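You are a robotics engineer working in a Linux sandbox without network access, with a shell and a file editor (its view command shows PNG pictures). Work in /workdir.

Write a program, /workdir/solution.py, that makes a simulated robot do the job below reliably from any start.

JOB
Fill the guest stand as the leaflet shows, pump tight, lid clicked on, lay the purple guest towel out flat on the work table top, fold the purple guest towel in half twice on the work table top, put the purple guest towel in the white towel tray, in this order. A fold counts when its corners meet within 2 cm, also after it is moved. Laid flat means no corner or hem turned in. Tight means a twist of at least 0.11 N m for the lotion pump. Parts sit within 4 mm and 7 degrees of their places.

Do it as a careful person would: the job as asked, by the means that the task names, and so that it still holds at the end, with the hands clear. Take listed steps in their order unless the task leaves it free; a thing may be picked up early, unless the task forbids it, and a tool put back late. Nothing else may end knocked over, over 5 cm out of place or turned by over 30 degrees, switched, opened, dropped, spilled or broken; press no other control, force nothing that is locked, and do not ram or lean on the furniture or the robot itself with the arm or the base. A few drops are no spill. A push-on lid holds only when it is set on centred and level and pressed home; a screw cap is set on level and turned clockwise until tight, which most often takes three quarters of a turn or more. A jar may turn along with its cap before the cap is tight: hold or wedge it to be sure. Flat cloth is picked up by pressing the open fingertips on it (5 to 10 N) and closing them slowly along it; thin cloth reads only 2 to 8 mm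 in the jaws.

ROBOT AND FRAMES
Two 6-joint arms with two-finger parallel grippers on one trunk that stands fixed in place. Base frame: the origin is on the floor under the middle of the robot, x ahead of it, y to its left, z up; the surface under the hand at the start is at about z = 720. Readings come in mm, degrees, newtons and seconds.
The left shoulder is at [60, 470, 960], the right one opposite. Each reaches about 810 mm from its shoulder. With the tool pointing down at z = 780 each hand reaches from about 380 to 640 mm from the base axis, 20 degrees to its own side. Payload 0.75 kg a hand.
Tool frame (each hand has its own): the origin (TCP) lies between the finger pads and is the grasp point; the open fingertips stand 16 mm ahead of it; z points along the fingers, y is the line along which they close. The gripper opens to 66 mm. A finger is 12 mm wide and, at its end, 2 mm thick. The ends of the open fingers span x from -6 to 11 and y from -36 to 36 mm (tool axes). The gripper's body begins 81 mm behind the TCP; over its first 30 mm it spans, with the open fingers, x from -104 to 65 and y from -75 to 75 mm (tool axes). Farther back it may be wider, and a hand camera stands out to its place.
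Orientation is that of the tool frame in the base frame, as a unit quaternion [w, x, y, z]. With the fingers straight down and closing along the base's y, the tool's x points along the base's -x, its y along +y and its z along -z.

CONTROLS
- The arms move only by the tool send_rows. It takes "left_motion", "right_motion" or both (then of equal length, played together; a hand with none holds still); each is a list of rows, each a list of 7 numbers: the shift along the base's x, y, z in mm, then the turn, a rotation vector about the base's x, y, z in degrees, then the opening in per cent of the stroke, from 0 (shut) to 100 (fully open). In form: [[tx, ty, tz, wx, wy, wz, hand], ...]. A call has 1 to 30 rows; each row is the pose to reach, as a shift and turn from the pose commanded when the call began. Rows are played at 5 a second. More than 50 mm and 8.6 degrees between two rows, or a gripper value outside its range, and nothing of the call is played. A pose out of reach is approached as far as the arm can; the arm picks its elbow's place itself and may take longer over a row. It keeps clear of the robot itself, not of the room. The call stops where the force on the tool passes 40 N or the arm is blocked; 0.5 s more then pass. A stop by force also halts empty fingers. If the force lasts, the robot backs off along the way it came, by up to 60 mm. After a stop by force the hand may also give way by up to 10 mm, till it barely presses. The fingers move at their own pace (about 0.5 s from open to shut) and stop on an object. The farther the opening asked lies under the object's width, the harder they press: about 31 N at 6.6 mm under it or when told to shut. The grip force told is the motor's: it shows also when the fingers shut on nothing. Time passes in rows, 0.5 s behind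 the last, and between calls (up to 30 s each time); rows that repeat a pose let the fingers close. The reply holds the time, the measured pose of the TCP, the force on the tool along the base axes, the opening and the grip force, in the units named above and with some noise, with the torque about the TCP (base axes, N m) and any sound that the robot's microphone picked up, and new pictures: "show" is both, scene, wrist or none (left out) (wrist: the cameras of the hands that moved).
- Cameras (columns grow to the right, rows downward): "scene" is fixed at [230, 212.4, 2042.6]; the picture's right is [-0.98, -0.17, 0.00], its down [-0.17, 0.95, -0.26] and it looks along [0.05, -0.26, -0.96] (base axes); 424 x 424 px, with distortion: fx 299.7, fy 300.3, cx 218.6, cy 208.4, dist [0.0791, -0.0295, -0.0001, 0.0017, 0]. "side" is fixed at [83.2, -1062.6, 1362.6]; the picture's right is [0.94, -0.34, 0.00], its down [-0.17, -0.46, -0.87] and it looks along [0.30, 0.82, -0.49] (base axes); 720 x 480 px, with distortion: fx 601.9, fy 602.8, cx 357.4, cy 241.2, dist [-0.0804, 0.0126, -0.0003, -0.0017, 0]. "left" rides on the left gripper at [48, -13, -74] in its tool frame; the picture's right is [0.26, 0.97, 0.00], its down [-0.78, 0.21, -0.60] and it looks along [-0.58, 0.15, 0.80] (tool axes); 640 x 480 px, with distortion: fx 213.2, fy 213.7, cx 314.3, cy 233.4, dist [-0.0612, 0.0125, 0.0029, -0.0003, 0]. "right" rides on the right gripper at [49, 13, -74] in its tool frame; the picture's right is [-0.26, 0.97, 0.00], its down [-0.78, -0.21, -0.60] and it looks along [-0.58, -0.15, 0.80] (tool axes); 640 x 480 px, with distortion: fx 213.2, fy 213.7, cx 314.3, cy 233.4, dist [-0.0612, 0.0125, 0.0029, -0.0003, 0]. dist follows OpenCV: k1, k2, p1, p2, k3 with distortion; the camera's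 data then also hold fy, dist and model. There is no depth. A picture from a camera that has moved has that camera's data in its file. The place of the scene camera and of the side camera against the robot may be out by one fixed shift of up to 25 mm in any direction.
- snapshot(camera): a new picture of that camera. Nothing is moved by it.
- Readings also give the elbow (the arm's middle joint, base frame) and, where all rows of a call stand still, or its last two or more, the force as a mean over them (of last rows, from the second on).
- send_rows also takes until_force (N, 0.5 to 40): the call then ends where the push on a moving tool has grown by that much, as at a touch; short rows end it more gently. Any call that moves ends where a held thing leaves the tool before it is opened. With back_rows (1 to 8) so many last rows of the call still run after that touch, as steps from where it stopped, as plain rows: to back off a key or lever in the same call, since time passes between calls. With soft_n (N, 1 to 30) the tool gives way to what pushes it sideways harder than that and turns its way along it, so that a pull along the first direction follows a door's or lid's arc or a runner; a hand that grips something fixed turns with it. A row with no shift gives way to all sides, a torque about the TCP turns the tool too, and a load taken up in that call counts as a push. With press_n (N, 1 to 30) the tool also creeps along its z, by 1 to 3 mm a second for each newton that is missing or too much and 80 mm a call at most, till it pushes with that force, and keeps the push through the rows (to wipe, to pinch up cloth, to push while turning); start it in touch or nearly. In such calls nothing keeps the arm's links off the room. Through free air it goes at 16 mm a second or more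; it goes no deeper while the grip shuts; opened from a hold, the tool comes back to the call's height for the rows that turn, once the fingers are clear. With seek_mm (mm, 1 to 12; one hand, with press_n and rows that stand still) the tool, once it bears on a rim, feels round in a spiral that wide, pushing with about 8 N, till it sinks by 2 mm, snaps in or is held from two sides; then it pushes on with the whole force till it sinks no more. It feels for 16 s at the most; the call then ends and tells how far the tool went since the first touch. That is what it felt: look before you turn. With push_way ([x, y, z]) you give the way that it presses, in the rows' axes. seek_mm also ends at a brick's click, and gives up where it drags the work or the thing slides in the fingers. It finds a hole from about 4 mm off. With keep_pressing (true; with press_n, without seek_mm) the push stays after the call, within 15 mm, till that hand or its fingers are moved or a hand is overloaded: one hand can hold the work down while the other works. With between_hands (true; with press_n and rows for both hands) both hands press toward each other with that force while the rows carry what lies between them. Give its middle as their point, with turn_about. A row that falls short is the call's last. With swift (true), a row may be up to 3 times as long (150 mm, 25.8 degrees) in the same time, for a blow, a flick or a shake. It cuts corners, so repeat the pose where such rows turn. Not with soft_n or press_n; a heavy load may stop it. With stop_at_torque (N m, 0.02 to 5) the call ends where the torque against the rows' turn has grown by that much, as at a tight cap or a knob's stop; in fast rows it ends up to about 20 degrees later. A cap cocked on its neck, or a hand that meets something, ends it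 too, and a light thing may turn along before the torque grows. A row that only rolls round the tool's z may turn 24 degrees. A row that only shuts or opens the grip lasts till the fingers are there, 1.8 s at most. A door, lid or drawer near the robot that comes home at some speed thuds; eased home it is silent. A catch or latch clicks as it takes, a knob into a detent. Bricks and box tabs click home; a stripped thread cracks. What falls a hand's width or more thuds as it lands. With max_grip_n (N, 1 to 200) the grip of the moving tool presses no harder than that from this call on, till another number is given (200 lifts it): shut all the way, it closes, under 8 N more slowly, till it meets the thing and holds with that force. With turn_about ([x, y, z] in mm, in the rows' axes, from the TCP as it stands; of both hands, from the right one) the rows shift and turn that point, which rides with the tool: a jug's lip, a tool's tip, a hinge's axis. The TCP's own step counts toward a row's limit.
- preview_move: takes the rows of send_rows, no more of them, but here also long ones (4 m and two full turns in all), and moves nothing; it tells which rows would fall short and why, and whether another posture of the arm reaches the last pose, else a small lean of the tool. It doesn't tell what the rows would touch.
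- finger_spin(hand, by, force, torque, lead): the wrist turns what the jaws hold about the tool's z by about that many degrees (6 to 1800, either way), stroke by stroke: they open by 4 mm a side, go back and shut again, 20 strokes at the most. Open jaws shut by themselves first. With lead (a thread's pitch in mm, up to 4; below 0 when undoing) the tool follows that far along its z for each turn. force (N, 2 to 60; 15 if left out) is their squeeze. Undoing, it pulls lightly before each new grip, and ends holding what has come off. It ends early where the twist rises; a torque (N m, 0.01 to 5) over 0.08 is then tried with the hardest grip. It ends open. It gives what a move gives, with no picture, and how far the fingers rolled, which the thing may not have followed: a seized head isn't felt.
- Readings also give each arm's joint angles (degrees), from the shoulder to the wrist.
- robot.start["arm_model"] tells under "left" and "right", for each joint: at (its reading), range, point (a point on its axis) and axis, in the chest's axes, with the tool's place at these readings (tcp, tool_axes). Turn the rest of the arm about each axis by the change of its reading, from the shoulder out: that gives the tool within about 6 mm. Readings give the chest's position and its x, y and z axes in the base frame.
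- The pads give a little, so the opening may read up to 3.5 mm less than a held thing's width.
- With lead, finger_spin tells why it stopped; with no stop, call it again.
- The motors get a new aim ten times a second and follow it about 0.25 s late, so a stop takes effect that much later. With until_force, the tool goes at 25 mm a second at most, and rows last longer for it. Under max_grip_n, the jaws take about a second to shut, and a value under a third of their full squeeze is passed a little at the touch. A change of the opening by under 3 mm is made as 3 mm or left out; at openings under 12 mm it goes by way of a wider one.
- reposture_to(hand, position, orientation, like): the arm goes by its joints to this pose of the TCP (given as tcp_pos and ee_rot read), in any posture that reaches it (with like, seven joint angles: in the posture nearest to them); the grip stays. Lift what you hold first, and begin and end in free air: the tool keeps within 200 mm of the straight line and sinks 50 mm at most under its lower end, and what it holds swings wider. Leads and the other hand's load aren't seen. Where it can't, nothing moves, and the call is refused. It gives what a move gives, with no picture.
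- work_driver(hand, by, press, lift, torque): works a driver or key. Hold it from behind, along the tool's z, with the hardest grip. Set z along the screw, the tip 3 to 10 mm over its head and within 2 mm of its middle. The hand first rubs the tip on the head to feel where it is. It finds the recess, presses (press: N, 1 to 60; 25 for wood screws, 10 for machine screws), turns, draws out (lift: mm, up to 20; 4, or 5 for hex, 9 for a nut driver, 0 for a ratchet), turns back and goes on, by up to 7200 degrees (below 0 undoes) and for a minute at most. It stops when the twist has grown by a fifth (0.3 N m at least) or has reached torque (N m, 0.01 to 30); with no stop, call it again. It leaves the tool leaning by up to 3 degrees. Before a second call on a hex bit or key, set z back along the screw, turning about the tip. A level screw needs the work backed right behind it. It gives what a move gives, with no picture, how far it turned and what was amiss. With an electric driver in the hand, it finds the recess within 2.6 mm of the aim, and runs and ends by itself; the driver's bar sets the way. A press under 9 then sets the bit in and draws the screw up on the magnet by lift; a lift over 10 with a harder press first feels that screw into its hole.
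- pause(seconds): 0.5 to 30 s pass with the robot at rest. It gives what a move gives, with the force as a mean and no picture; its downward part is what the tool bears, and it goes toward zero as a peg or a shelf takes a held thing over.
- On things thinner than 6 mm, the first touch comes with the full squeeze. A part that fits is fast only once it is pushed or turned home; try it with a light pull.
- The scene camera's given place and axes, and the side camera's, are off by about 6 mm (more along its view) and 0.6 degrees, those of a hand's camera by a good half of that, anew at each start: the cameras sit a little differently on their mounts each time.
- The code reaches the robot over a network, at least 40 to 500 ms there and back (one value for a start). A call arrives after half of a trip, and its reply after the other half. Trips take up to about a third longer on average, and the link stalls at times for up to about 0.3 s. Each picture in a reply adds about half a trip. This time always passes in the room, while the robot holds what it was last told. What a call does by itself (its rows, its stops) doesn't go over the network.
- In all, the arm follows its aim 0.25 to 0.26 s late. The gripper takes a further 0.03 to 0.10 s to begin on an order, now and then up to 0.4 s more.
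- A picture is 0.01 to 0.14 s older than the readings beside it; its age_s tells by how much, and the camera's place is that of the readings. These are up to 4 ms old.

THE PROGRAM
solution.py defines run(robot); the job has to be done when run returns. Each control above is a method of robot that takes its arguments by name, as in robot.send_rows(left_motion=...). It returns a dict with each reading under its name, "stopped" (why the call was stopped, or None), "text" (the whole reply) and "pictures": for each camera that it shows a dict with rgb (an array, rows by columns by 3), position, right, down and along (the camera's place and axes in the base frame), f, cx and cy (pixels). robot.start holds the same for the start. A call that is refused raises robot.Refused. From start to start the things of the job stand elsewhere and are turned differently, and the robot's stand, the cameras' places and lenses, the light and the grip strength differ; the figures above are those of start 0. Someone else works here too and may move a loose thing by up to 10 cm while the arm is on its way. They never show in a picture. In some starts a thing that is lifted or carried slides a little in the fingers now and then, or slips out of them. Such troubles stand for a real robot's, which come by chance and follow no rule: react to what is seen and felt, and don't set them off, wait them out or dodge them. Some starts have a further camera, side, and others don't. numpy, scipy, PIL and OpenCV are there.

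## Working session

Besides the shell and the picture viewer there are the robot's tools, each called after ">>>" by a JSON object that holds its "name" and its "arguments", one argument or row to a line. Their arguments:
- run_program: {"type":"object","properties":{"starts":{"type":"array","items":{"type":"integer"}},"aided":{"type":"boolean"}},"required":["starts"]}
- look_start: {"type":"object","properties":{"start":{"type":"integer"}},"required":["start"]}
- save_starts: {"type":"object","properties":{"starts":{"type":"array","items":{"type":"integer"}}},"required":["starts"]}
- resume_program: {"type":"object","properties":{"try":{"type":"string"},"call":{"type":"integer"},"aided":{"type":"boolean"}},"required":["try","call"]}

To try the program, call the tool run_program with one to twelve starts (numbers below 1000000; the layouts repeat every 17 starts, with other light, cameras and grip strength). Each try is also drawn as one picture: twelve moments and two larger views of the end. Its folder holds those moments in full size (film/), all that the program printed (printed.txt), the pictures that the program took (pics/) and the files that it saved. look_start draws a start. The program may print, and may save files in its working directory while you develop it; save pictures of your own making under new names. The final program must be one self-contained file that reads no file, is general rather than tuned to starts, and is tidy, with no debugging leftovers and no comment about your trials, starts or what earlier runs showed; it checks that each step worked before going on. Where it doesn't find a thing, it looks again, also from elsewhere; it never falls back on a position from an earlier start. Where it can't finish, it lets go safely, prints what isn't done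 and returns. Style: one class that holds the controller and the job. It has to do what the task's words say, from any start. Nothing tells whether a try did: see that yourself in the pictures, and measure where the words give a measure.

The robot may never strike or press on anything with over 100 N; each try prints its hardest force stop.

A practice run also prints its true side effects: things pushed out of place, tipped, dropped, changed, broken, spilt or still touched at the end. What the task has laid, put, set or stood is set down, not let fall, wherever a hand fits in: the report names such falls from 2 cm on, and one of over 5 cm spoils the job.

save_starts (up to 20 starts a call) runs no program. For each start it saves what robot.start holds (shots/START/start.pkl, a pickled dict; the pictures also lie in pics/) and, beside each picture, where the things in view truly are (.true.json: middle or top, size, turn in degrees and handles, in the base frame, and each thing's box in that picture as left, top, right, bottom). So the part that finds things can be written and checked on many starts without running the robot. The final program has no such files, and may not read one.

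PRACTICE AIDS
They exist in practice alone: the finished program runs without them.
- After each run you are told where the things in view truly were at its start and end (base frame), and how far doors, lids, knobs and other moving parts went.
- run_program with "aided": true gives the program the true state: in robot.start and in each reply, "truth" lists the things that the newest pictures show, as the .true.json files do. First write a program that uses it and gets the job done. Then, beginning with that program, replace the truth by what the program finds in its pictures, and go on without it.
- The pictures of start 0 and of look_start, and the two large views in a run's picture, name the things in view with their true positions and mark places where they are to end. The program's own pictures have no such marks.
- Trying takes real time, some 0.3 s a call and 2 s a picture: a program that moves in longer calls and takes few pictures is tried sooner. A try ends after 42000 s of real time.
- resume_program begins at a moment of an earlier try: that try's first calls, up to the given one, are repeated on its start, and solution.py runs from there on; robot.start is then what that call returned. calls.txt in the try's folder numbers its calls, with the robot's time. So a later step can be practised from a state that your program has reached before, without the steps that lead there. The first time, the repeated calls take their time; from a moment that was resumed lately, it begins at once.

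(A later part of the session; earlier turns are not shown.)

View /workdir/v/c.png

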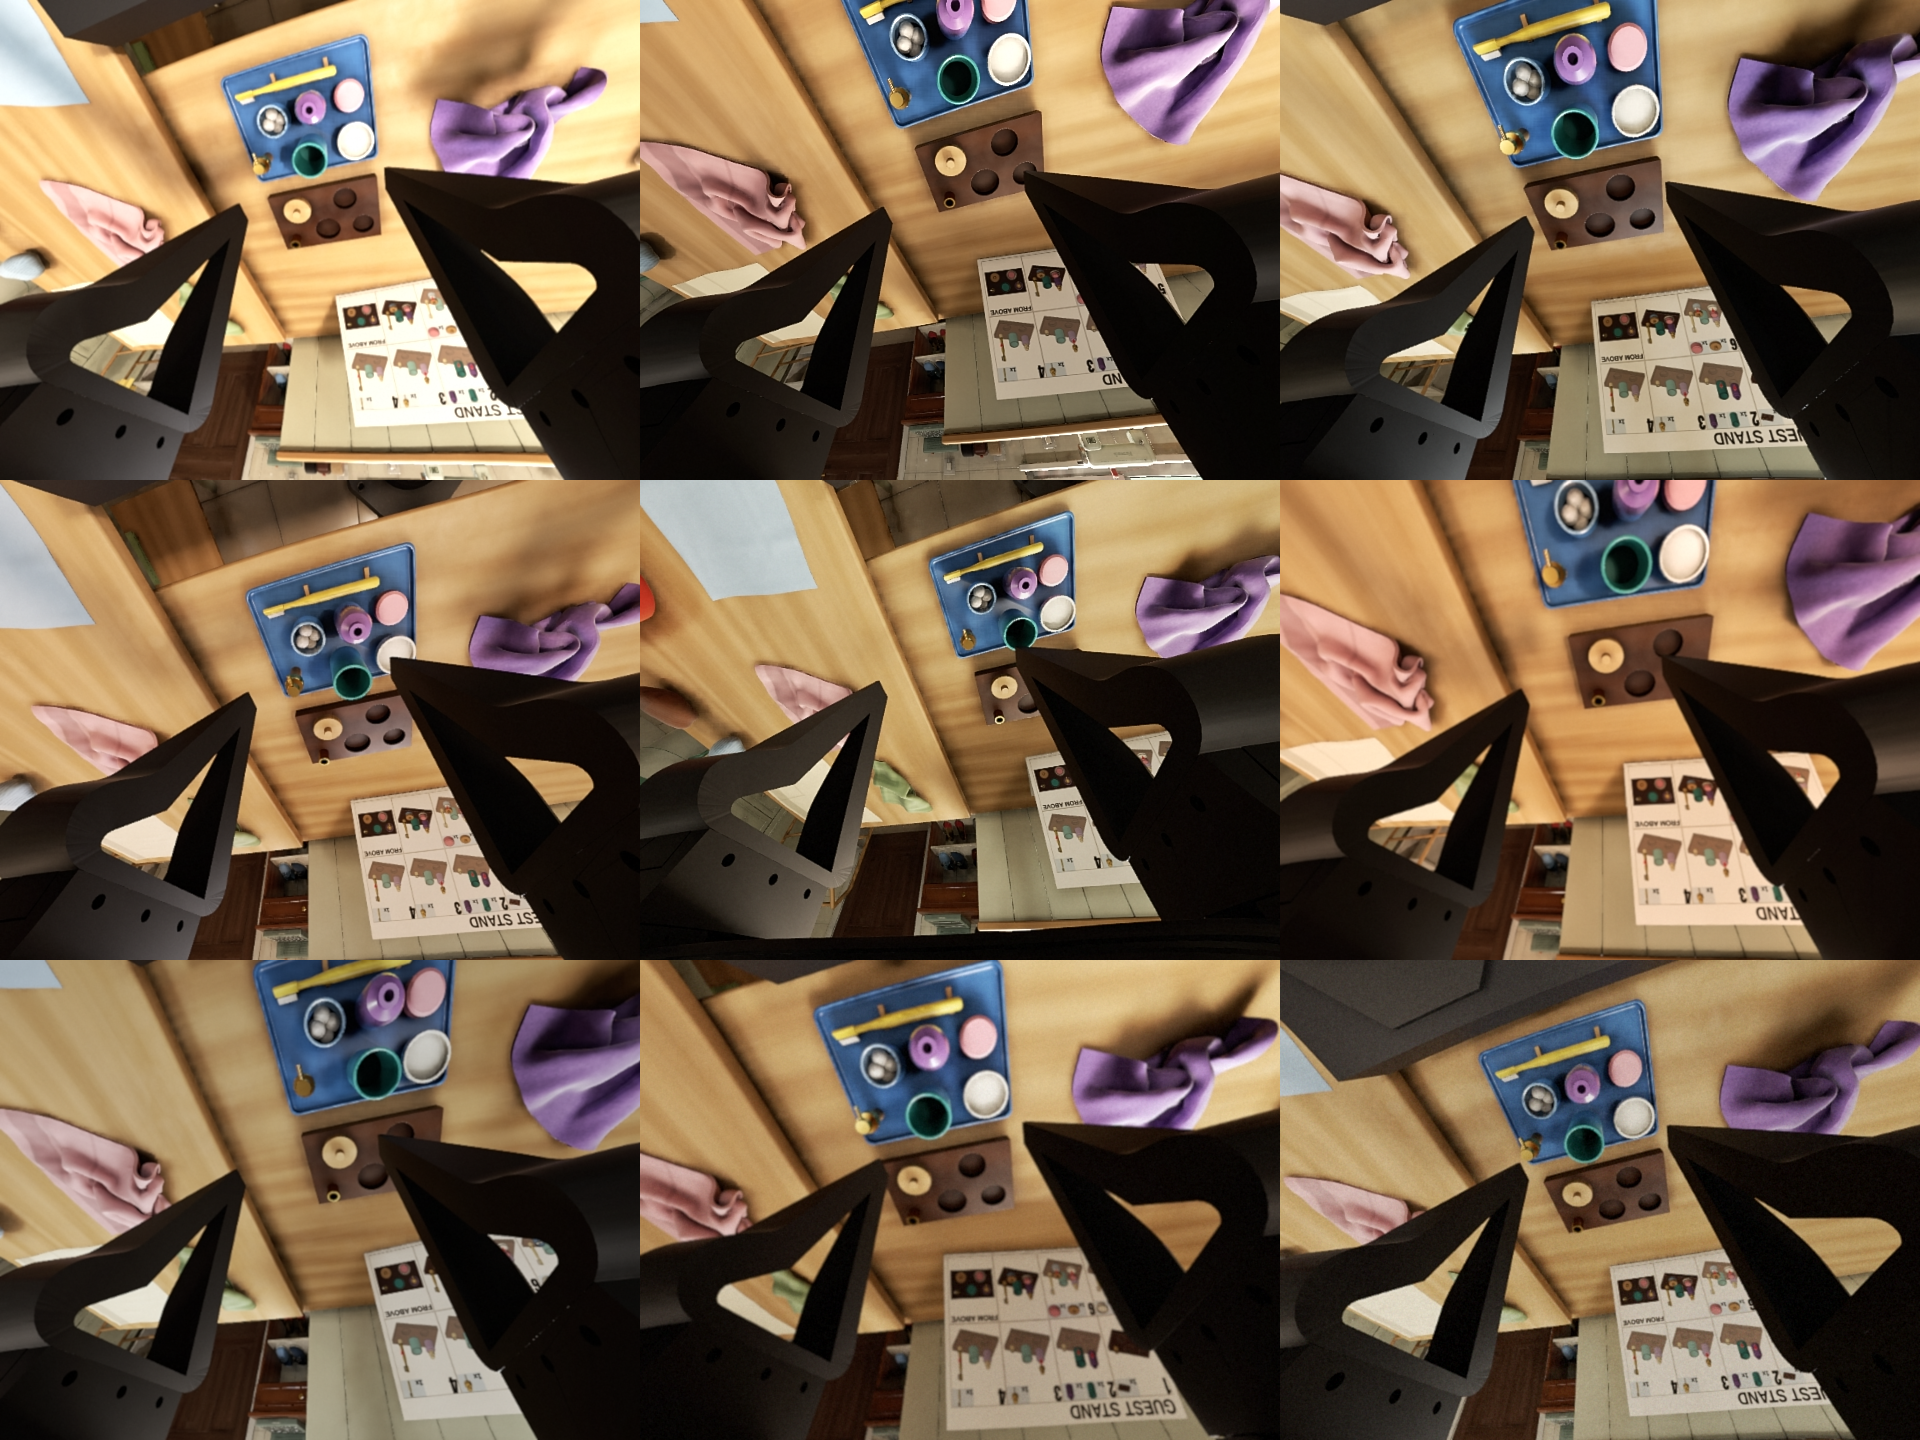

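```bash
cd /workdir; cat > solution.py <<'E'
import numpy as np, os, time, pickle
from scipy.spatial.transform import Rotation as Rot
def quat(q): return Rot.from_quat([q[1],q[2],q[3],q[0]])
DOWN=Rot.from_quat([0,1,0,0])
def run(robot):
    print(os.getcwd(), os.listdir('.'))
    st={'r':robot.start}
    log=[]
    def go(hand,p,R,op=100,show='none',hold=1,**k):
        r=st['r']
        d=np.array(p,float)-np.array(r[hand+'_tcp_pos'])
        w=np.degrees((R*quat(r[hand+'_ee_rot']).inv()).as_rotvec())
        n=int(max(1,np.ceil(np.linalg.norm(d)/30),np.ceil(np.linalg.norm(w)/7)))
        rows=[[*(d*i/n),*(w*i/n),op] for i in range(1,n+1)]
        rows+= [rows[-1]]*hold
        t=time.time()
        r=robot.send_rows(**{hand+'_motion':[[float(x) for x in a] for a in rows]},show=show,**k)
        st['r']=r; log.append(r)
        e=np.degrees((quat(r[hand+'_ee_rot'])*R.inv()).as_rotvec())
        print(hand,'t',r['time'],'real %.1f'%(time.time()-t),'err',(np.array(r[hand+'_tcp_pos'])-p).round(1),e.round(1),'F',r[hand+'_force'],r['stopped'])
        return r
    rz=lambda a:Rot.from_euler('z',a,degrees=True)*DOWN
    r=go('left',[300,250,1000],DOWN,show='both')
    print(r['text']); print([k for k in r]); print(r.get('truth'))
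    for p,a in [([400,-390,950],0),([400,-390,880],0),([500,-390,880],0),([340,-390,880],0),([500,-390,830],0),([500,-390,880],90),([500,-390,880],-90),([480,-390,880],150),([600,-330,900],0)]:
        go('right',p,rz(a)); go('right',p,rz(a)); go('right',p,rz(a),show='wrist')
    R=Rot.from_euler('y',-35,degrees=True)*DOWN
    go('right',[720,-330,920],R,show='wrist')
    go('right',[500,-230,820],DOWN,show='both')
    go('right',[500,-230,820],rz(90),show='both')
    go('right',[500,-230,820],rz(90),op=0,show='both',hold=4)
    pickle.dump(log,open('log.pkl','wb'))
E
```

```text
(no output)
```

>>> {"name": "run_program", "arguments": {
  "starts": [1],
  "aided": true
}}

```text
start 1: the program ran to its end; ended at 58 s after 32 calls; force stops 0; side effects: none; picture: runs/002_start1/film.png
truly, at the start (base frame, mm): guest stand middle [510.0, -390.0, 745.0], turned -90.0 degrees; round soap dish middle [375.0, -315.0, 739.0], turned -90.0 degrees; round rose soap middle [310.0, -315.0, 736.0], turned -90.0 degrees; tooth mug middle [376.0, -388.0, 763.0], turned -90.0 degrees; guest toothbrush middle [275.0, -406.0, 736.0], turned 0.0 degrees; lotion flask middle [311.0, -372.0, 763.0], turned -90.0 degrees; cotton wool pot middle [316.0, -433.0, 745.0], turned -90.0 degrees; lotion pump middle [368.0, -470.0, 759.0], turned -90.0 degrees; wooden pot lid middle [478.0, -442.0, 756.0], turned -90.0 degrees; purple guest towel middle [426.0, -70.0, 739.0], its own corners [[344.0, 19.0, 724.0], [419.0, -93.0, 723.0], [344.0, -180.0, 723.0], [556.0, -42.0, 723.0]], 30% lying open; work table top top [600.0, -38.0, 720.0], turned -90.0 degrees; guest towel tray top [403.0, 280.0, 725.0], turned -89.0 degrees; toiletries tray middle [328.0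, -390.0, 745.0], turned -90.0 degrees; white towel tray middle [403.0, 280.0, 735.0], turned -89.0 degrees
truly, at the end (base frame, mm): guest stand middle [510.0, -390.0, 745.0], turned -90.0 degrees; round soap dish middle [375.0, -315.0, 739.0], turned -90.0 degrees; round rose soap middle [310.0, -315.0, 736.0], turned -90.0 degrees; tooth mug middle [373.0, -418.0, 763.0], turned -89.0 degrees; guest toothbrush middle [275.0, -406.0, 736.0], turned 0.0 degrees; lotion flask middle [311.0, -372.0, 763.0], turned -90.0 degrees; cotton wool pot middle [316.0, -433.0, 745.0], turned -90.0 degrees; lotion pump middle [368.0, -470.0, 759.0], turned -90.0 degrees; wooden pot lid middle [478.0, -442.0, 756.0], turned -90.0 degrees; purple guest towel middle [426.0, -70.0, 739.0], its own corners [[344.0, 19.0, 724.0], [419.0, -93.0, 723.0], [344.0, -180.0, 723.0], [556.0, -42.0, 723.0]], 30% lying open; work table top top [600.0, -38.0, 720.0], turned -90.0 degrees; guest towel tray top [403.0, 280.0, 725.0], turned -89.0 degrees; toiletries tray middle [328.0, -390.0, 745.0], turned -90.0 degrees; white towel tray middle [403.0, 280.0, 735.0], turned -89.0 degrees; guest stand leaflet middle [858.0, -203.0, 853.0], turned -85.0 degrees
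 t 5.5 real 0.7 err [ 0.  -0.8 -0.6] [0.2 0.1 0. ] F [-1.0, -0.8, 2.1] None
right t 6.5 real 1.2 err [-0.2  0.9 -0.7] [ 0.  -0.1  0. ] F [-0.1, -0.7, 1.7] None
right t 8.0 real 1.1 err [-0.2  1.2  1. ] [ 0.  -0.3  0. ] F [0.3, 0.1, 3.1] None
right t 9.0 real 1.4 err [-1.9  0.8 -1.6] [-0.2  0.5  0. ] F [-2.2, -0.4, 1.1] None
right t 10.0 real 1.2 err [-1.6 -0.8 -1.6] [-0.2  0.5 -0.1] F [-2.1, 0.2, 0.2] None
right t 11.6 real 1.2 err [-0.7  1.5 -1.9] [-0.2  0.2  0. ] F [-7.0, -0.8, -0.9] None
right t 12.7 real 0.7 err [-0.1 -0.5 -1.9] [0.2 0.3 0.1] F [-4.5, -0.4, -0.5] None
right t 13.7 real 1.1 err [ 0.6 -1.4 -1.9] [0.  0.1 0.2] F [-0.9, -0.3, -1.4] None
right t 15.7 real 1.5 err [ 2.9 -0.5  5.7] [-0.1 -0.3  0.1] F [6.6, 1.4, -1.3] None
right t 16.7 real 0.7 err [-0.1  0.4  1.8] [ 0.1 -0.2 -0.3] F [4.1, 1.6, -0.2] None
right t 17.7 real 1.1 err [0.  0.9 1.5] [ 0.  -0.5  0.1] F [1.6, 1.0, 1.2] None
right t 19.8 real 1.5 err [-1.1 -0.4 -2.6] [0. 0. 0.] F [-6.8, -1.8, 1.0] None
right t 20.8 real 0.9 err [-1.5 -0.4 -2. ] [0.  0.2 0. ] F [-5.9, -1.9, -0.7] None
right t 21.8 real 1.2 err [-0.2 -0.2  0.1] [0.  0.2 0. ] F [-5.5, -0.6, 0.1] None
right t 25.3 real 2.6 err [ -1.5   0.4 -10.9] [ 0.7  2.3 -0.3] F [2.0, 0.3, -3.9] None
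right t 26.3 real 1.0 err [ 2.6 -0.4  2. ] [0.1 0.2 0.3] F [6.2, 0.3, -1.1] None
right t 27.3 real 1.3 err [0.7 0.2 0.6] [-0.  -0.2 -0.2] F [8.9, 0.4, -1.9] None
right t 33.3 real 3.9 err [-0.3  0.7  8.9] [-0.4  2.8  0.4] F [0.2, -0.3, 1.8] None
right t 34.4 real 0.9 err [-0.1  0.3 -5. ] [-0.2  1.  -0. ] F [6.7, 0.9, -0.8] None
right t 35.4 real 1.3 err [-0.3  0.4 -4.5] [-0.2  0.3 -0.2] F [9.0, 1.3, -1.1] None
right t 38.4 real 2.1 err [10.3 -1.3 -1. ] [-1.4  1.5 46.8] F [8.4, 1.1, -1.9] None
right t 39.2 real 0.7 err [ 8.9 -2.5 -0.7] [-0.9  1.8 46.1] F [5.1, 1.3, -2.7] None
right t 40.0 real 1.3 err [ 9.  -4.  -0.4] [-0.8  1.7 45.8] F [8.0, 2.0, -2.4] None
right t 45.7 real 3.9 err [ 1.  -0.7  5.4] [-0.1  3.2 -0.6] F [-13.6, -3.1, -2.0] None
right t 46.7 real 0.8 err [ -0.8   0.4 -14.2] [-0.5  1.5  0.1] F [15.1, 4.6, -0.5] None
right t 47.7 real 1.2 err [0.1 0.  0.5] [-0.1 -0.3  0.1] F [16.4, 2.9, -0.7] None
right t 49.6 real 1.9 err [-1.3  3.3 12.3] [ 0.4 -1.1  0.6] F [-9.0, -1.7, 0.2] None
right t 52.2 real 2.7 err [-0.9 -6.8 -8.8] [-1.1  0.3 -0.3] F [5.4, 2.7, -3.5] None
right t 55.8 real 2.7 err [-0.6  1.5  7.2] [ 0.6  2.5 -0.3] F [-3.6, -2.3, -1.1] None
right t 57.5 real 1.5 err [ 1.9 -0.1 -2.6] [0.2 0.4 0.5] F [8.5, 4.1, -0.9] None
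```

```bash
cd /workdir; ls runs runs/002_start1 runs/002_start1/pics runs/002_start1/film; head -c 3500 runs/002_start1/printed.txt; echo; head -5 runs/002_start1/calls.txt
```

```text
runs:
002_start1

runs/002_start1:
calls.txt
film
film.png
log.pkl
pics
printed.txt
solution.py

runs/002_start1/film:
00_0s.png
01_3s.png
02_8s.png
03_14s.png
04_20s.png
05_25s.png
06_38s.png
07_46s.png
08_52s.png
09_56s.png
10_57s.png
11_58s.png

runs/002_start1/pics:
000_left.json
000_left.png
000_right.json
000_right.png
000_scene.json
000_scene.png
000_side.json
000_side.png
001_left.json
001_left.png
001_scene.json
001_scene.png
004_right.json
004_right.png
008_right.json
008_right.png
011_right.json
011_right.png
015_right.json
015_right.png
019_right.json
019_right.png
023_right.json
023_right.png
027_right.json
027_right.png
031_right.json
031_right.png
035_right.json
035_right.png
036_right.json
036_right.png
037_right.json
037_right.png
037_scene.json
037_scene.png
038_right.json
038_right.png
038_scene.json
038_scene.png
039_right.json
039_right.png
039_scene.json
039_scene.png
/workdir/runs/002_start1 ['.link', 'solution.py', 'printed.txt', 'pics']
left t 2.8 real 3.0 err [ 1.9 -4.5  5.7] [-0.3  0.1  0.3] F [5.4, -5.0, 0.7] None
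time: 2.8
left_tcp_pos: [301.9, 245.5, 1005.7]
left_ee_rot: [-0.001, -0.003, 1.0, -0.003]
left_force: [5.4, -5.0, 0.7]
left_wrist_torque: [-0.1, -0.17, -0.03]
left_opening: 66.0
left_finger_force: 0.0
left_joint angles: [42.6, -4.7, 0.0, 105.9, 0.4, 78.6, 42.8]
left_elbow: [85.9, 446.0, 1263.9]
right_tcp_pos: [330.2, -355.3, 1041.0]
right_ee_rot: [-0.006, -0.001, 1.0, -0.001]
right_force: [1.8, 0.6, 1.6]
right_wrist_torque: [-0.1, 0.09, -0.02]
right_opening: 66.0
right_finger_force: 0.1
right_joint angles: [22.9, -11.8, 0.0, 106.6, 0.2, 85.9, 22.7]
right_elbow: [57.1, -471.0, 1265.9]
left joints allow a turn about the tool's z of: [210.0, -130.0]
chest position: [-0.2, 0.1, 959.9]
chest axes: [[1.0, 0.0, 0.0], [0.0, 1.0, 0.0], [0.0, 0.0, 1.0]]
['stopped', 'text', 'time', 'left_tcp_pos', 'left_ee_rot', 'left_force', 'left_wrist_torque', 'left_opening', 'left_finger_force', 'left_joint angles', 'left_elbow', 'right_tcp_pos', 'right_ee_rot', 'right_force', 'right_wrist_torque', 'right_opening', 'right_finger_force', 'right_joint angles', 'right_elbow', "left joints allow a turn about the tool's z of", 'chest position', 'chest axes', 'truth', 'pictures']
[{'name': 'guest stand', 'centre': [510.0, -390.0, 745.0], 'size': [210.0, 132.0, 50.0], 'yaw': -90.0, 'tilt': 0, 'foot_top_z': [720.0, 770.0]}, {'name': 'round soap dish', 'centre': [375.0, -315.0, 739.0], 'size': [58.0, 58.0, 28.0], 'yaw': -90.0, 'tilt': 0, 'foot_top_z': [725.0, 753.0]}, {'name': 'round rose soap', 'centre': [310.0, -315.0, 736.0], 'size': [43.0, 43.0, 22.0], 'yaw': -90.0, 'tilt': 0, 'foot_top_z': [725.0, 747.0]}, {'name': 'tooth mug', 'centre': [376.0, -388.0, 763.0], 'size': [52.0, 51.0, 75.0], 'yaw': -90.0, 'tilt': 0, 'foot_top_z': [725.0, 800.0]}, {'name': 'guest toothbrush', 'centre': [275.0, -406.0,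 736.0], 'size': [20.0, 12.0, 155.0], 'yaw': 0.0, 'tilt': 90, 'foot_top_z': [723.0, 748.0]}, {'name': 'lotion flask', 'centre': [311.0, -372.0, 763.0], 'size': [42.0, 42.0, 76.0], 'yaw': -90.0, 'tilt': 0, 'foot_top_z': [725.0, 801.0]}, {'name': 'cotton wool pot', 'centre': [316.0, -433.0, 745.0], 'size': [46.0, 46.0, 40.0], 'yaw': -90.0, 'tilt': 0, 'foot_top_z': [725.0, 765.0]}, {'name': 'lotion pump', 'centre': [368.0, -470.0, 759.0], 'size': [27.0, 38.0, 65.0], 'yaw': -90.0, 'tilt': 0, 'foot_top_z': [727.0, 792.0]}, {'name': 'wooden pot lid', 'centre': [478.0, -442.0, 756.0], 'size': [52.0, 52.0, 24.0], 'yaw': -90.0, 'tilt': 0, 'foot_top_z': [744.0, 768.0]}, {'name': 'purple guest towel', 'centre': [426.0, -70.0, 739.0], 'corners': [[344.0, -180.0, 723.0], [456.0, -166.0, 735.0], [557.0, -37.0, 746.0], [350.0, 28.0, 737.0]], 'top_z': 778.0, 'own_corners': [[344.0, 19.0, 724.0], [419.0, -93.0, 723.0], [344.0, -180.0, 723.0], [556.0, -42.0, 723.0]], 'lies_open': 0.3}, {'name': 'work table top', 'top': [600.0, -38.0, 720.0], 'size': [1156.0, 790.0], 'yaw': -90.0}, {'name': 'guest towel tray', 'top': [403.0, 280.0, 725.0], 'size': [217.0, 227.0], 'yaw': -89.0}, {'name': 'white towel tray', 'centre': [403.0, 280.0, 735.0], 'size': [225.0, 235.0, 30.0], 'yaw': -89.0, 'tilt': 0, 'foot_top_z': [720.0, 750.0]}, {'name': 'toiletries tray', 'centre': [328.0, -390.0, 745.0], 'size': [225.0, 175.0, 50.0], 'yaw': -90.0, 'tilt': 0, 'foot_top_z': [720.0, 770.0]}]
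right t 4.5 real 1.3 err [ 0.1 -1.6  2.6] [ 0.2 -0.3  0. ] F [0.6, 0.3,
1 2.8 s send_rows
2 4.5 s send_rows
3 5.5 s send_rows
4 6.5 s send_rows
5 8.0 s send_rows
```

View /workdir/runs/002_start1/film.png

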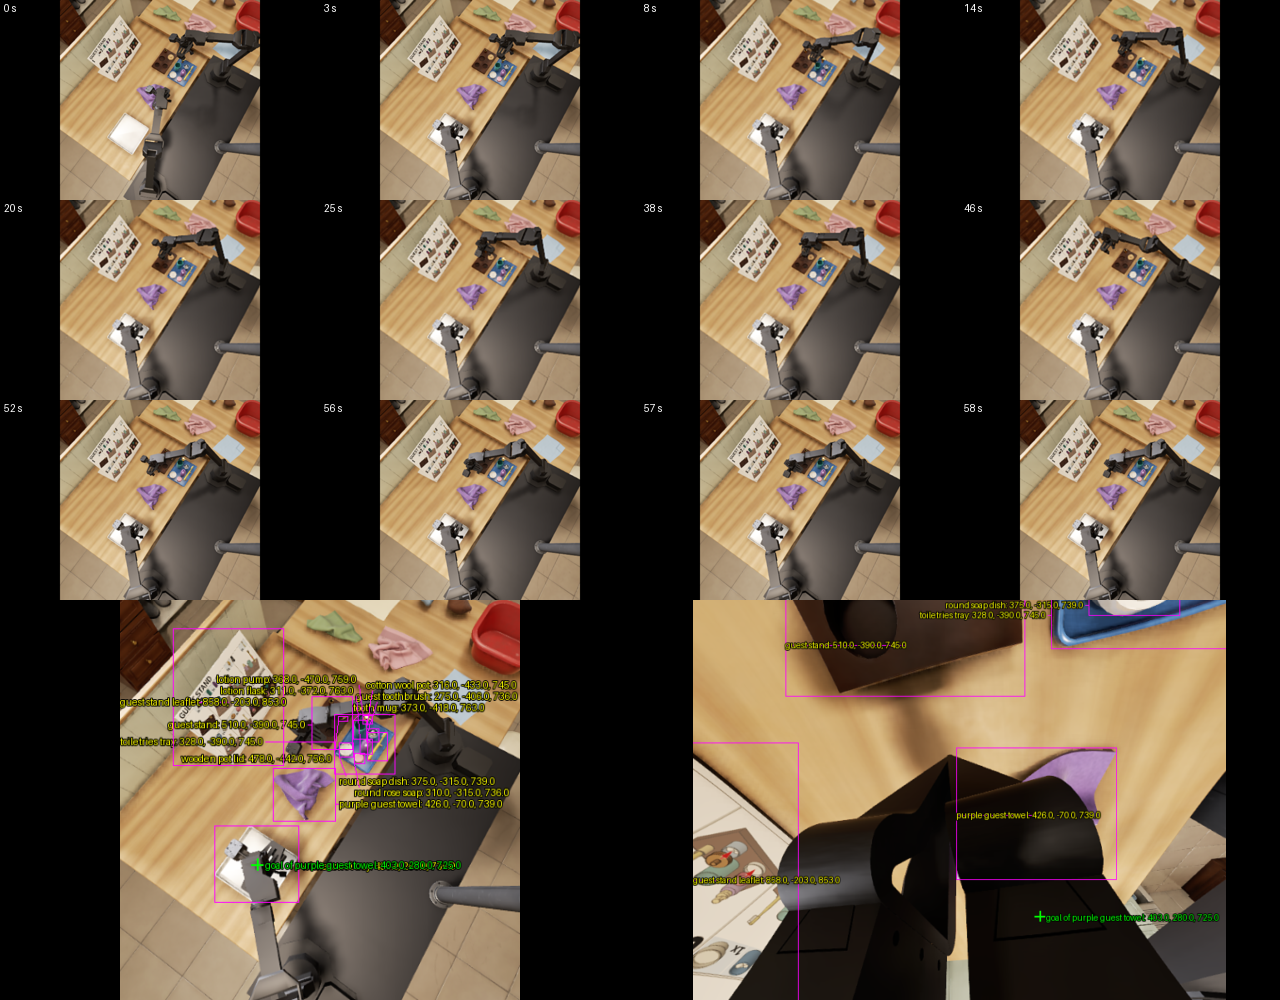

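```bash
cd /workdir; python3 -c "
import pickle
from PIL import Image
L=pickle.load(open('runs/002_start1/log.pkl','rb'))
for r in L[:14]:
    print(r['time'],r['right_tcp_pos'],[t['centre'] for t in r.get('truth',[]) if t['name']=='tooth mug'], list(r['pictures']))
W=Image.new('RGB',(640*3,480*3))
for i,s in enumerate([4,8,11,15,19,23,27,35,36]): W.paste(Image.open(f'runs/002_start1/pics/{s:03d}_right.png'),((i%3)*640,(i//3)*480))
W.save('v/c.png')
"
```

```text
2.8 [330.2, -355.3, 1041.0] [[376.0, -388.0, 763.0]] ['scene', 'left']
4.5 [400.1, -391.6, 952.6] [[376.0, -388.0, 763.0]] []
5.5 [400.0, -390.8, 949.4] [[376.0, -388.0, 763.0]] []
6.5 [399.8, -389.1, 949.3] [[376.0, -388.0, 763.0]] ['right']
8.0 [399.8, -388.8, 881.0] [[376.0, -388.0, 763.0]] []
9.0 [398.1, -389.2, 878.4] [[373.0, -418.0, 763.0]] []
10.0 [398.4, -390.8, 878.4] [[373.0, -418.0, 763.0]] ['right']
11.6 [499.3, -388.5, 878.1] [[373.0, -418.0, 763.0]] []
12.7 [499.9, -390.5, 878.1] [[373.0, -418.0, 763.0]] []
13.7 [500.6, -391.4, 878.1] [[373.0, -418.0, 763.0]] ['right']
15.7 [342.9, -390.5, 885.7] [[373.0, -418.0, 763.0]] []
16.7 [339.9, -389.6, 881.8] [[373.0, -418.0, 763.0]] []
17.7 [340.0, -389.1, 881.5] [[373.0, -418.0, 763.0]] ['right']
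19.8 [498.9, -390.4, 827.4] [[373.0, -418.0, 763.0]] []
```

View /workdir/v/c.png

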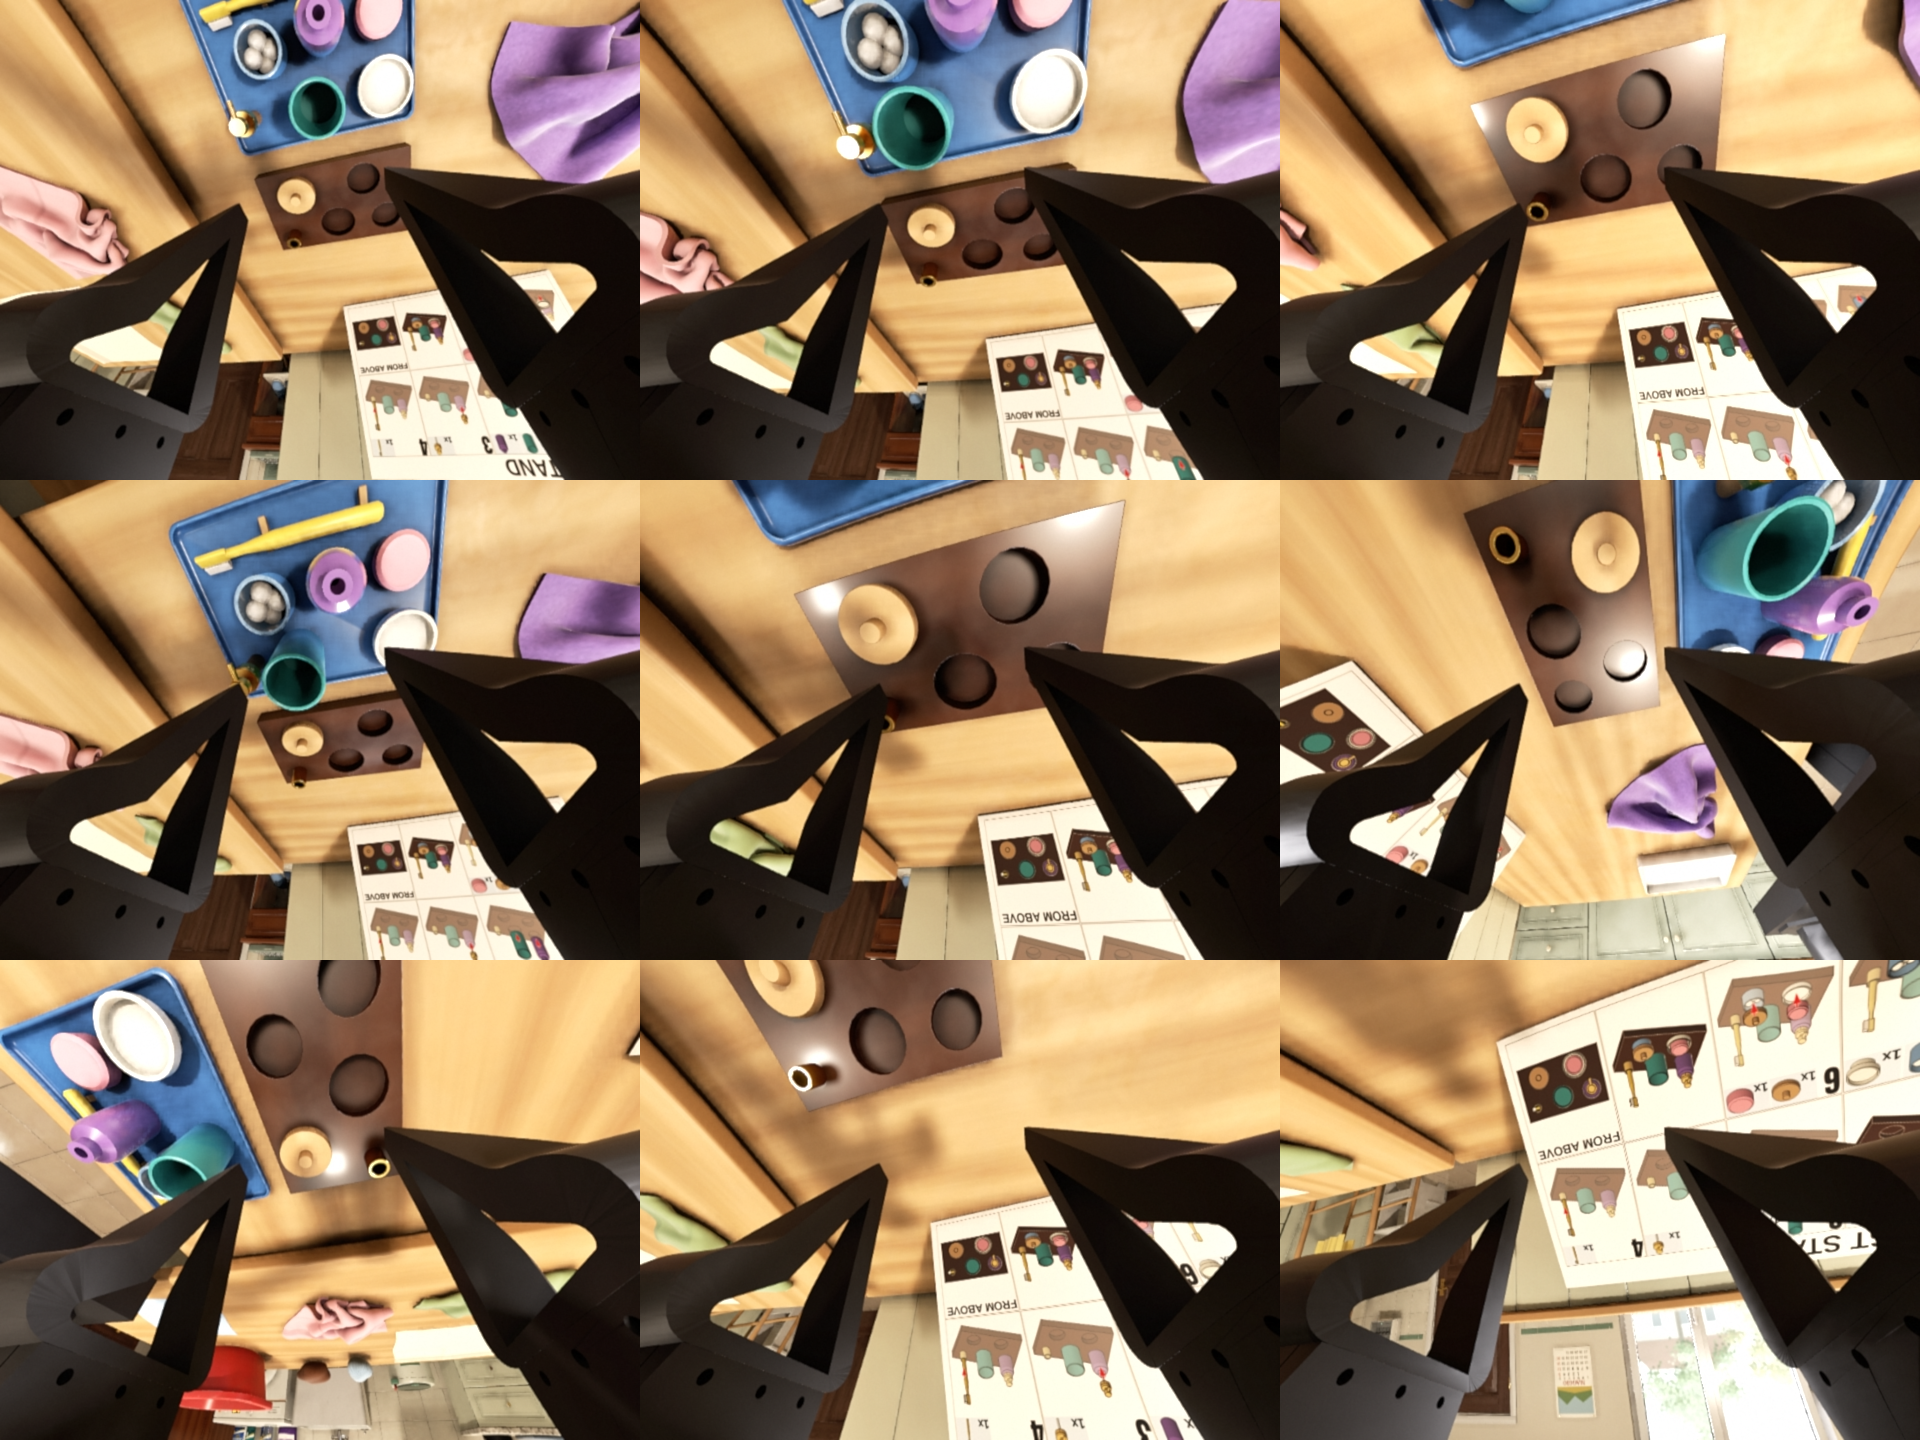

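```bash
cd /workdir; python3 -c "
from PIL import Image
im=Image.open('runs/002_start1/pics/036_right.png').crop((200,0,640,330)).rotate(180).resize((1540,1155),Image.LANCZOS); im.save('v/a.png')
W=Image.new('RGB',(1500,1000))
for i,s in enumerate([2,3,6,7,13,16]):
    import json
    t=[t for t in json.load(open(f'shots/{s}/pics/000_side.true.json'))['things'] if t['name']=='toiletries tray'][0]['box']
    im=Image.open(f'shots/{s}/pics/000_side.png'); w=max(t[2]-t[0],t[3]-t[1]+30); cx=(t[0]+t[2])/2; cy=(t[1]+t[3])/2-10
    W.paste(im.crop((cx-w/2,cy-w/2,cx+w/2,cy+w/2)).resize((500,500),Image.LANCZOS),((i%3)*500,(i//3)*500))
W.save('v/b.png')
"
```

```text
(no output)
```

View /workdir/v/a.png

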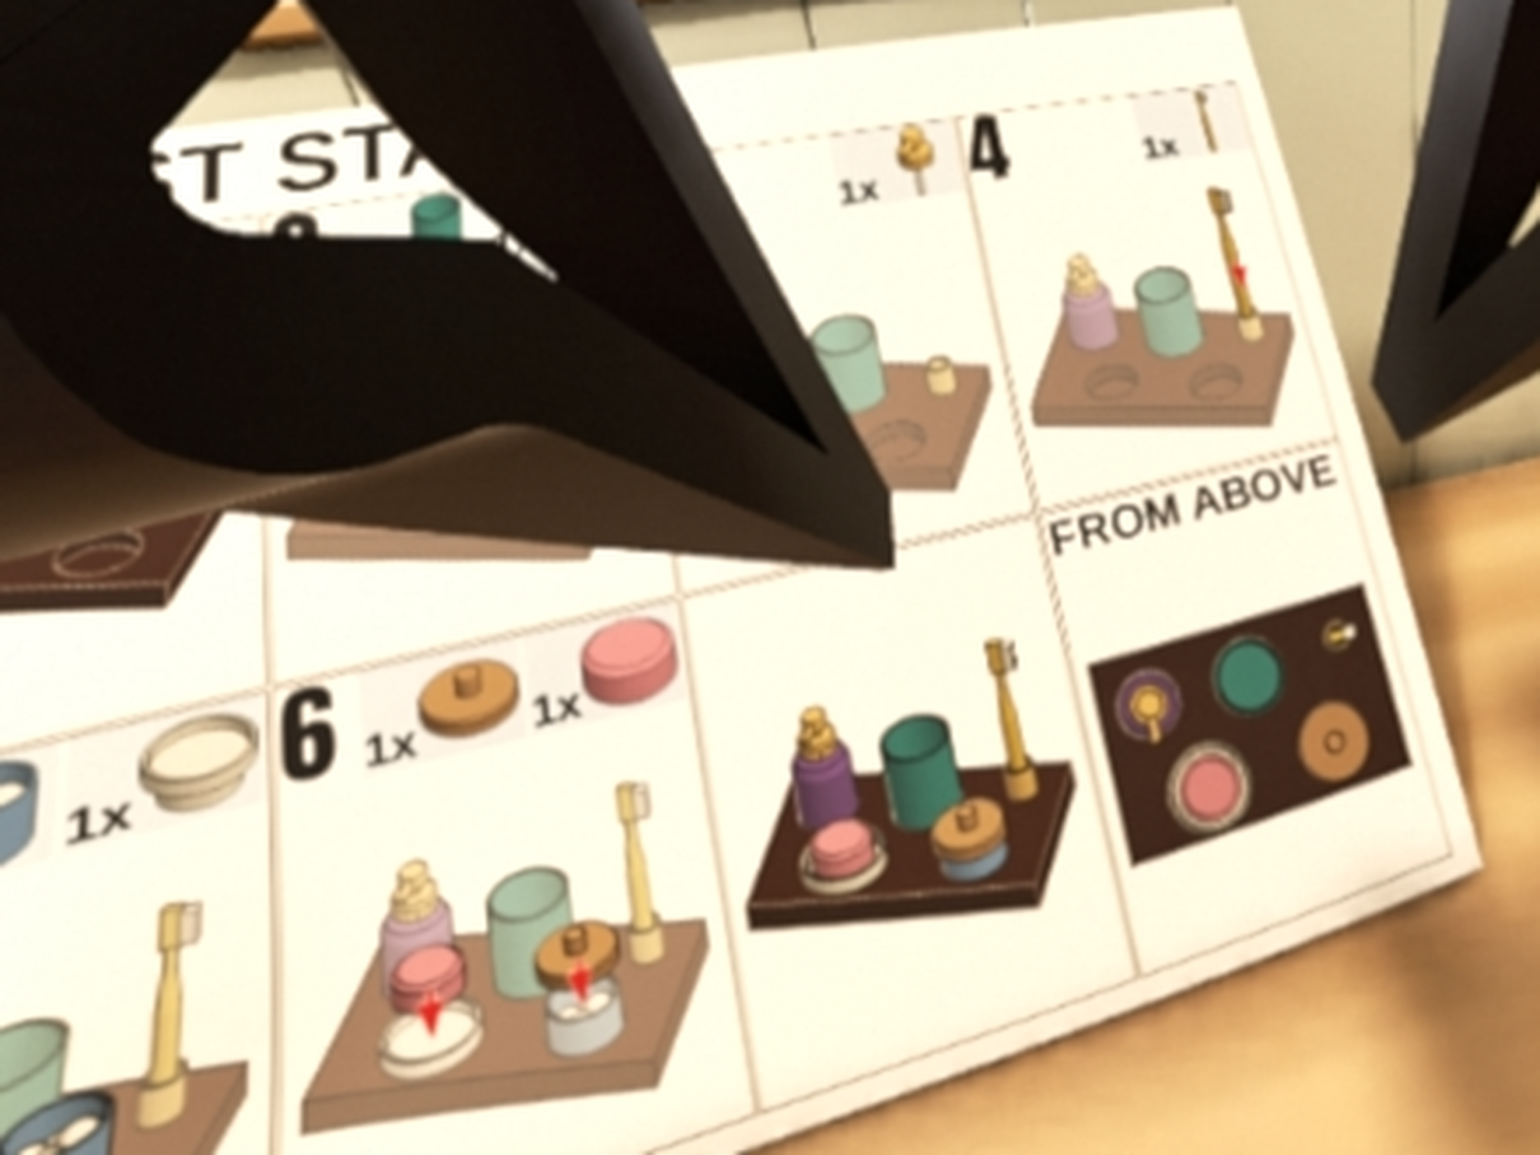

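View /workdir/v/b.png

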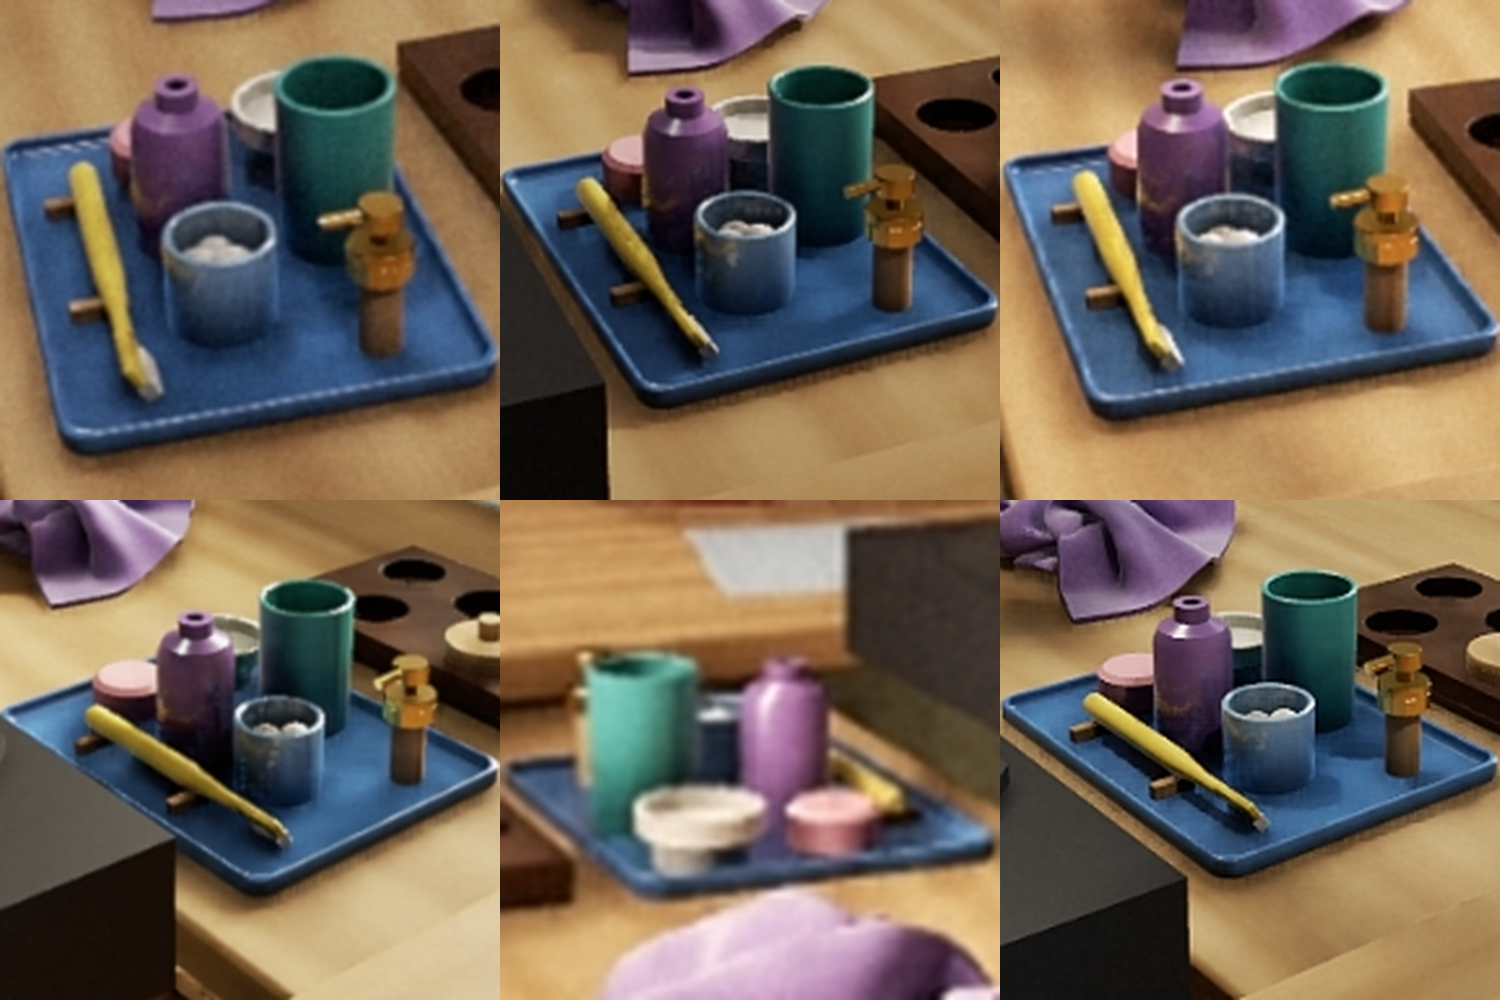

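```bash
cd /workdir; mkdir -p dev
cat > dev/vis0.py <<'E'
import numpy as np, cv2, json, pickle
from scipy.spatial.transform import Rotation as Rot
from PIL import Image
def load(path):
    j=json.load(open(path.replace('.png','.json'))); j={k:(np.array(v) if isinstance(v,list) else v) for k,v in j.items()}
    j['rgb']=np.array(Image.open(path).convert('RGB')); return j
def pose_of(pic):
    T=np.eye(4); T[:3,:3]=Rot.from_matrix(np.stack([pic['right'],pic['down'],pic['along']],1)).as_matrix(); T[:3,3]=pic['position']; return T
def project(pic,T,P):
    Q=(np.asarray(P,float)-T[:3,3])@T[:3,:3]
    z=np.maximum(Q[...,2],1e-3); x=Q[...,0]/z; y=Q[...,1]/z
    k1,k2,p1,p2,k3=pic['dist']; r2=np.minimum(x*x+y*y,9); g=1+r2*(k1+r2*(k2+r2*k3))
    return np.stack([pic['cx']+pic['f']*(x*g+2*p1*x*y+p2*(r2+2*x*x)),pic['cy']+pic['fy']*(y*g+p1*(r2+2*y*y)+2*p2*x*y)],-1)
def rays(pic,T,uv):
    K=np.array([[pic['f'],0,pic['cx']],[0,pic['fy'],pic['cy']],[0,0,1]])
    n=cv2.undistortPointsIter(np.asarray(uv,float).reshape(-1,1,2),K,np.asarray(pic['dist'],float),None,None,(3,30,1e-6)).reshape(-1,2)
    return np.c_[n,np.ones(len(n))]@T[:3,:3].T
def on_plane(pic,T,uv,z):
    d=rays(pic,T,uv); return T[:3,3]+d*((z-T[2,3])/d[:,2])[:,None]
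def circle(c,r,n=48):
    a=np.linspace(0,2*np.pi,n,endpoint=False); return np.array(c)+np.c_[r*np.cos(a),r*np.sin(a),0*a]
def draw(pic,T,curves,s=2,crop=None):
    im=cv2.resize(pic['rgb'],None,fx=s,fy=s,interpolation=cv2.INTER_CUBIC)
    for P in curves:
        for u in project(pic,T,P):
            if abs(u).max()<3000: cv2.circle(im,tuple(np.round(((u+.5)*s-.5)*16).astype(int)),16,(0,255,0),-1,cv2.LINE_AA,4)
    if crop: im=im[crop[1]*s:crop[3]*s,crop[0]*s:crop[2]*s]
    return im
def sheet(ims,cols,path):
    h=max(i.shape[0] for i in ims); w=max(i.shape[1] for i in ims); rows=-(-len(ims)//cols)
    W=np.zeros((h*rows,w*cols,3),np.uint8)
    for k,i in enumerate(ims): W[k//cols*h:k//cols*h+i.shape[0],k%cols*w:k%cols*w+i.shape[1]]=i
    Image.fromarray(W).save(path)
E
cat > dev/t1.py <<'E'
from vis0 import *
ims=[]
def rect(c,a,b,z):
    t=np.linspace(-1,1,30)[:,None]; c=np.array([*c,z])
    return np.vstack([c+t*[a,0,0]+[0,s*b,0] for s in(-1,1)]+[c+t*[0,b,0]+[s*a,0,0] for s in(-1,1)])
for k in [11,15,23,27]:
    p=load(f'../runs/002_start1/pics/{k:03d}_right.png'); T=pose_of(p)
    C=[rect((510,-390),66,105,744),rect((328,-390),87.5,112.5,732),circle((373,-418,800),26),circle((316,-433,765),23),circle((375,-315,753),29),circle((310,-315,747),21.5),circle((311,-372,801),8),circle((478,-442,756),26)]
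    ims.append(draw(p,T,C,crop=(60,0,560,330)))
sheet(ims,2,'../v/a.png')
E
cd dev; python3 t1.py
```

```text
(no output)
```

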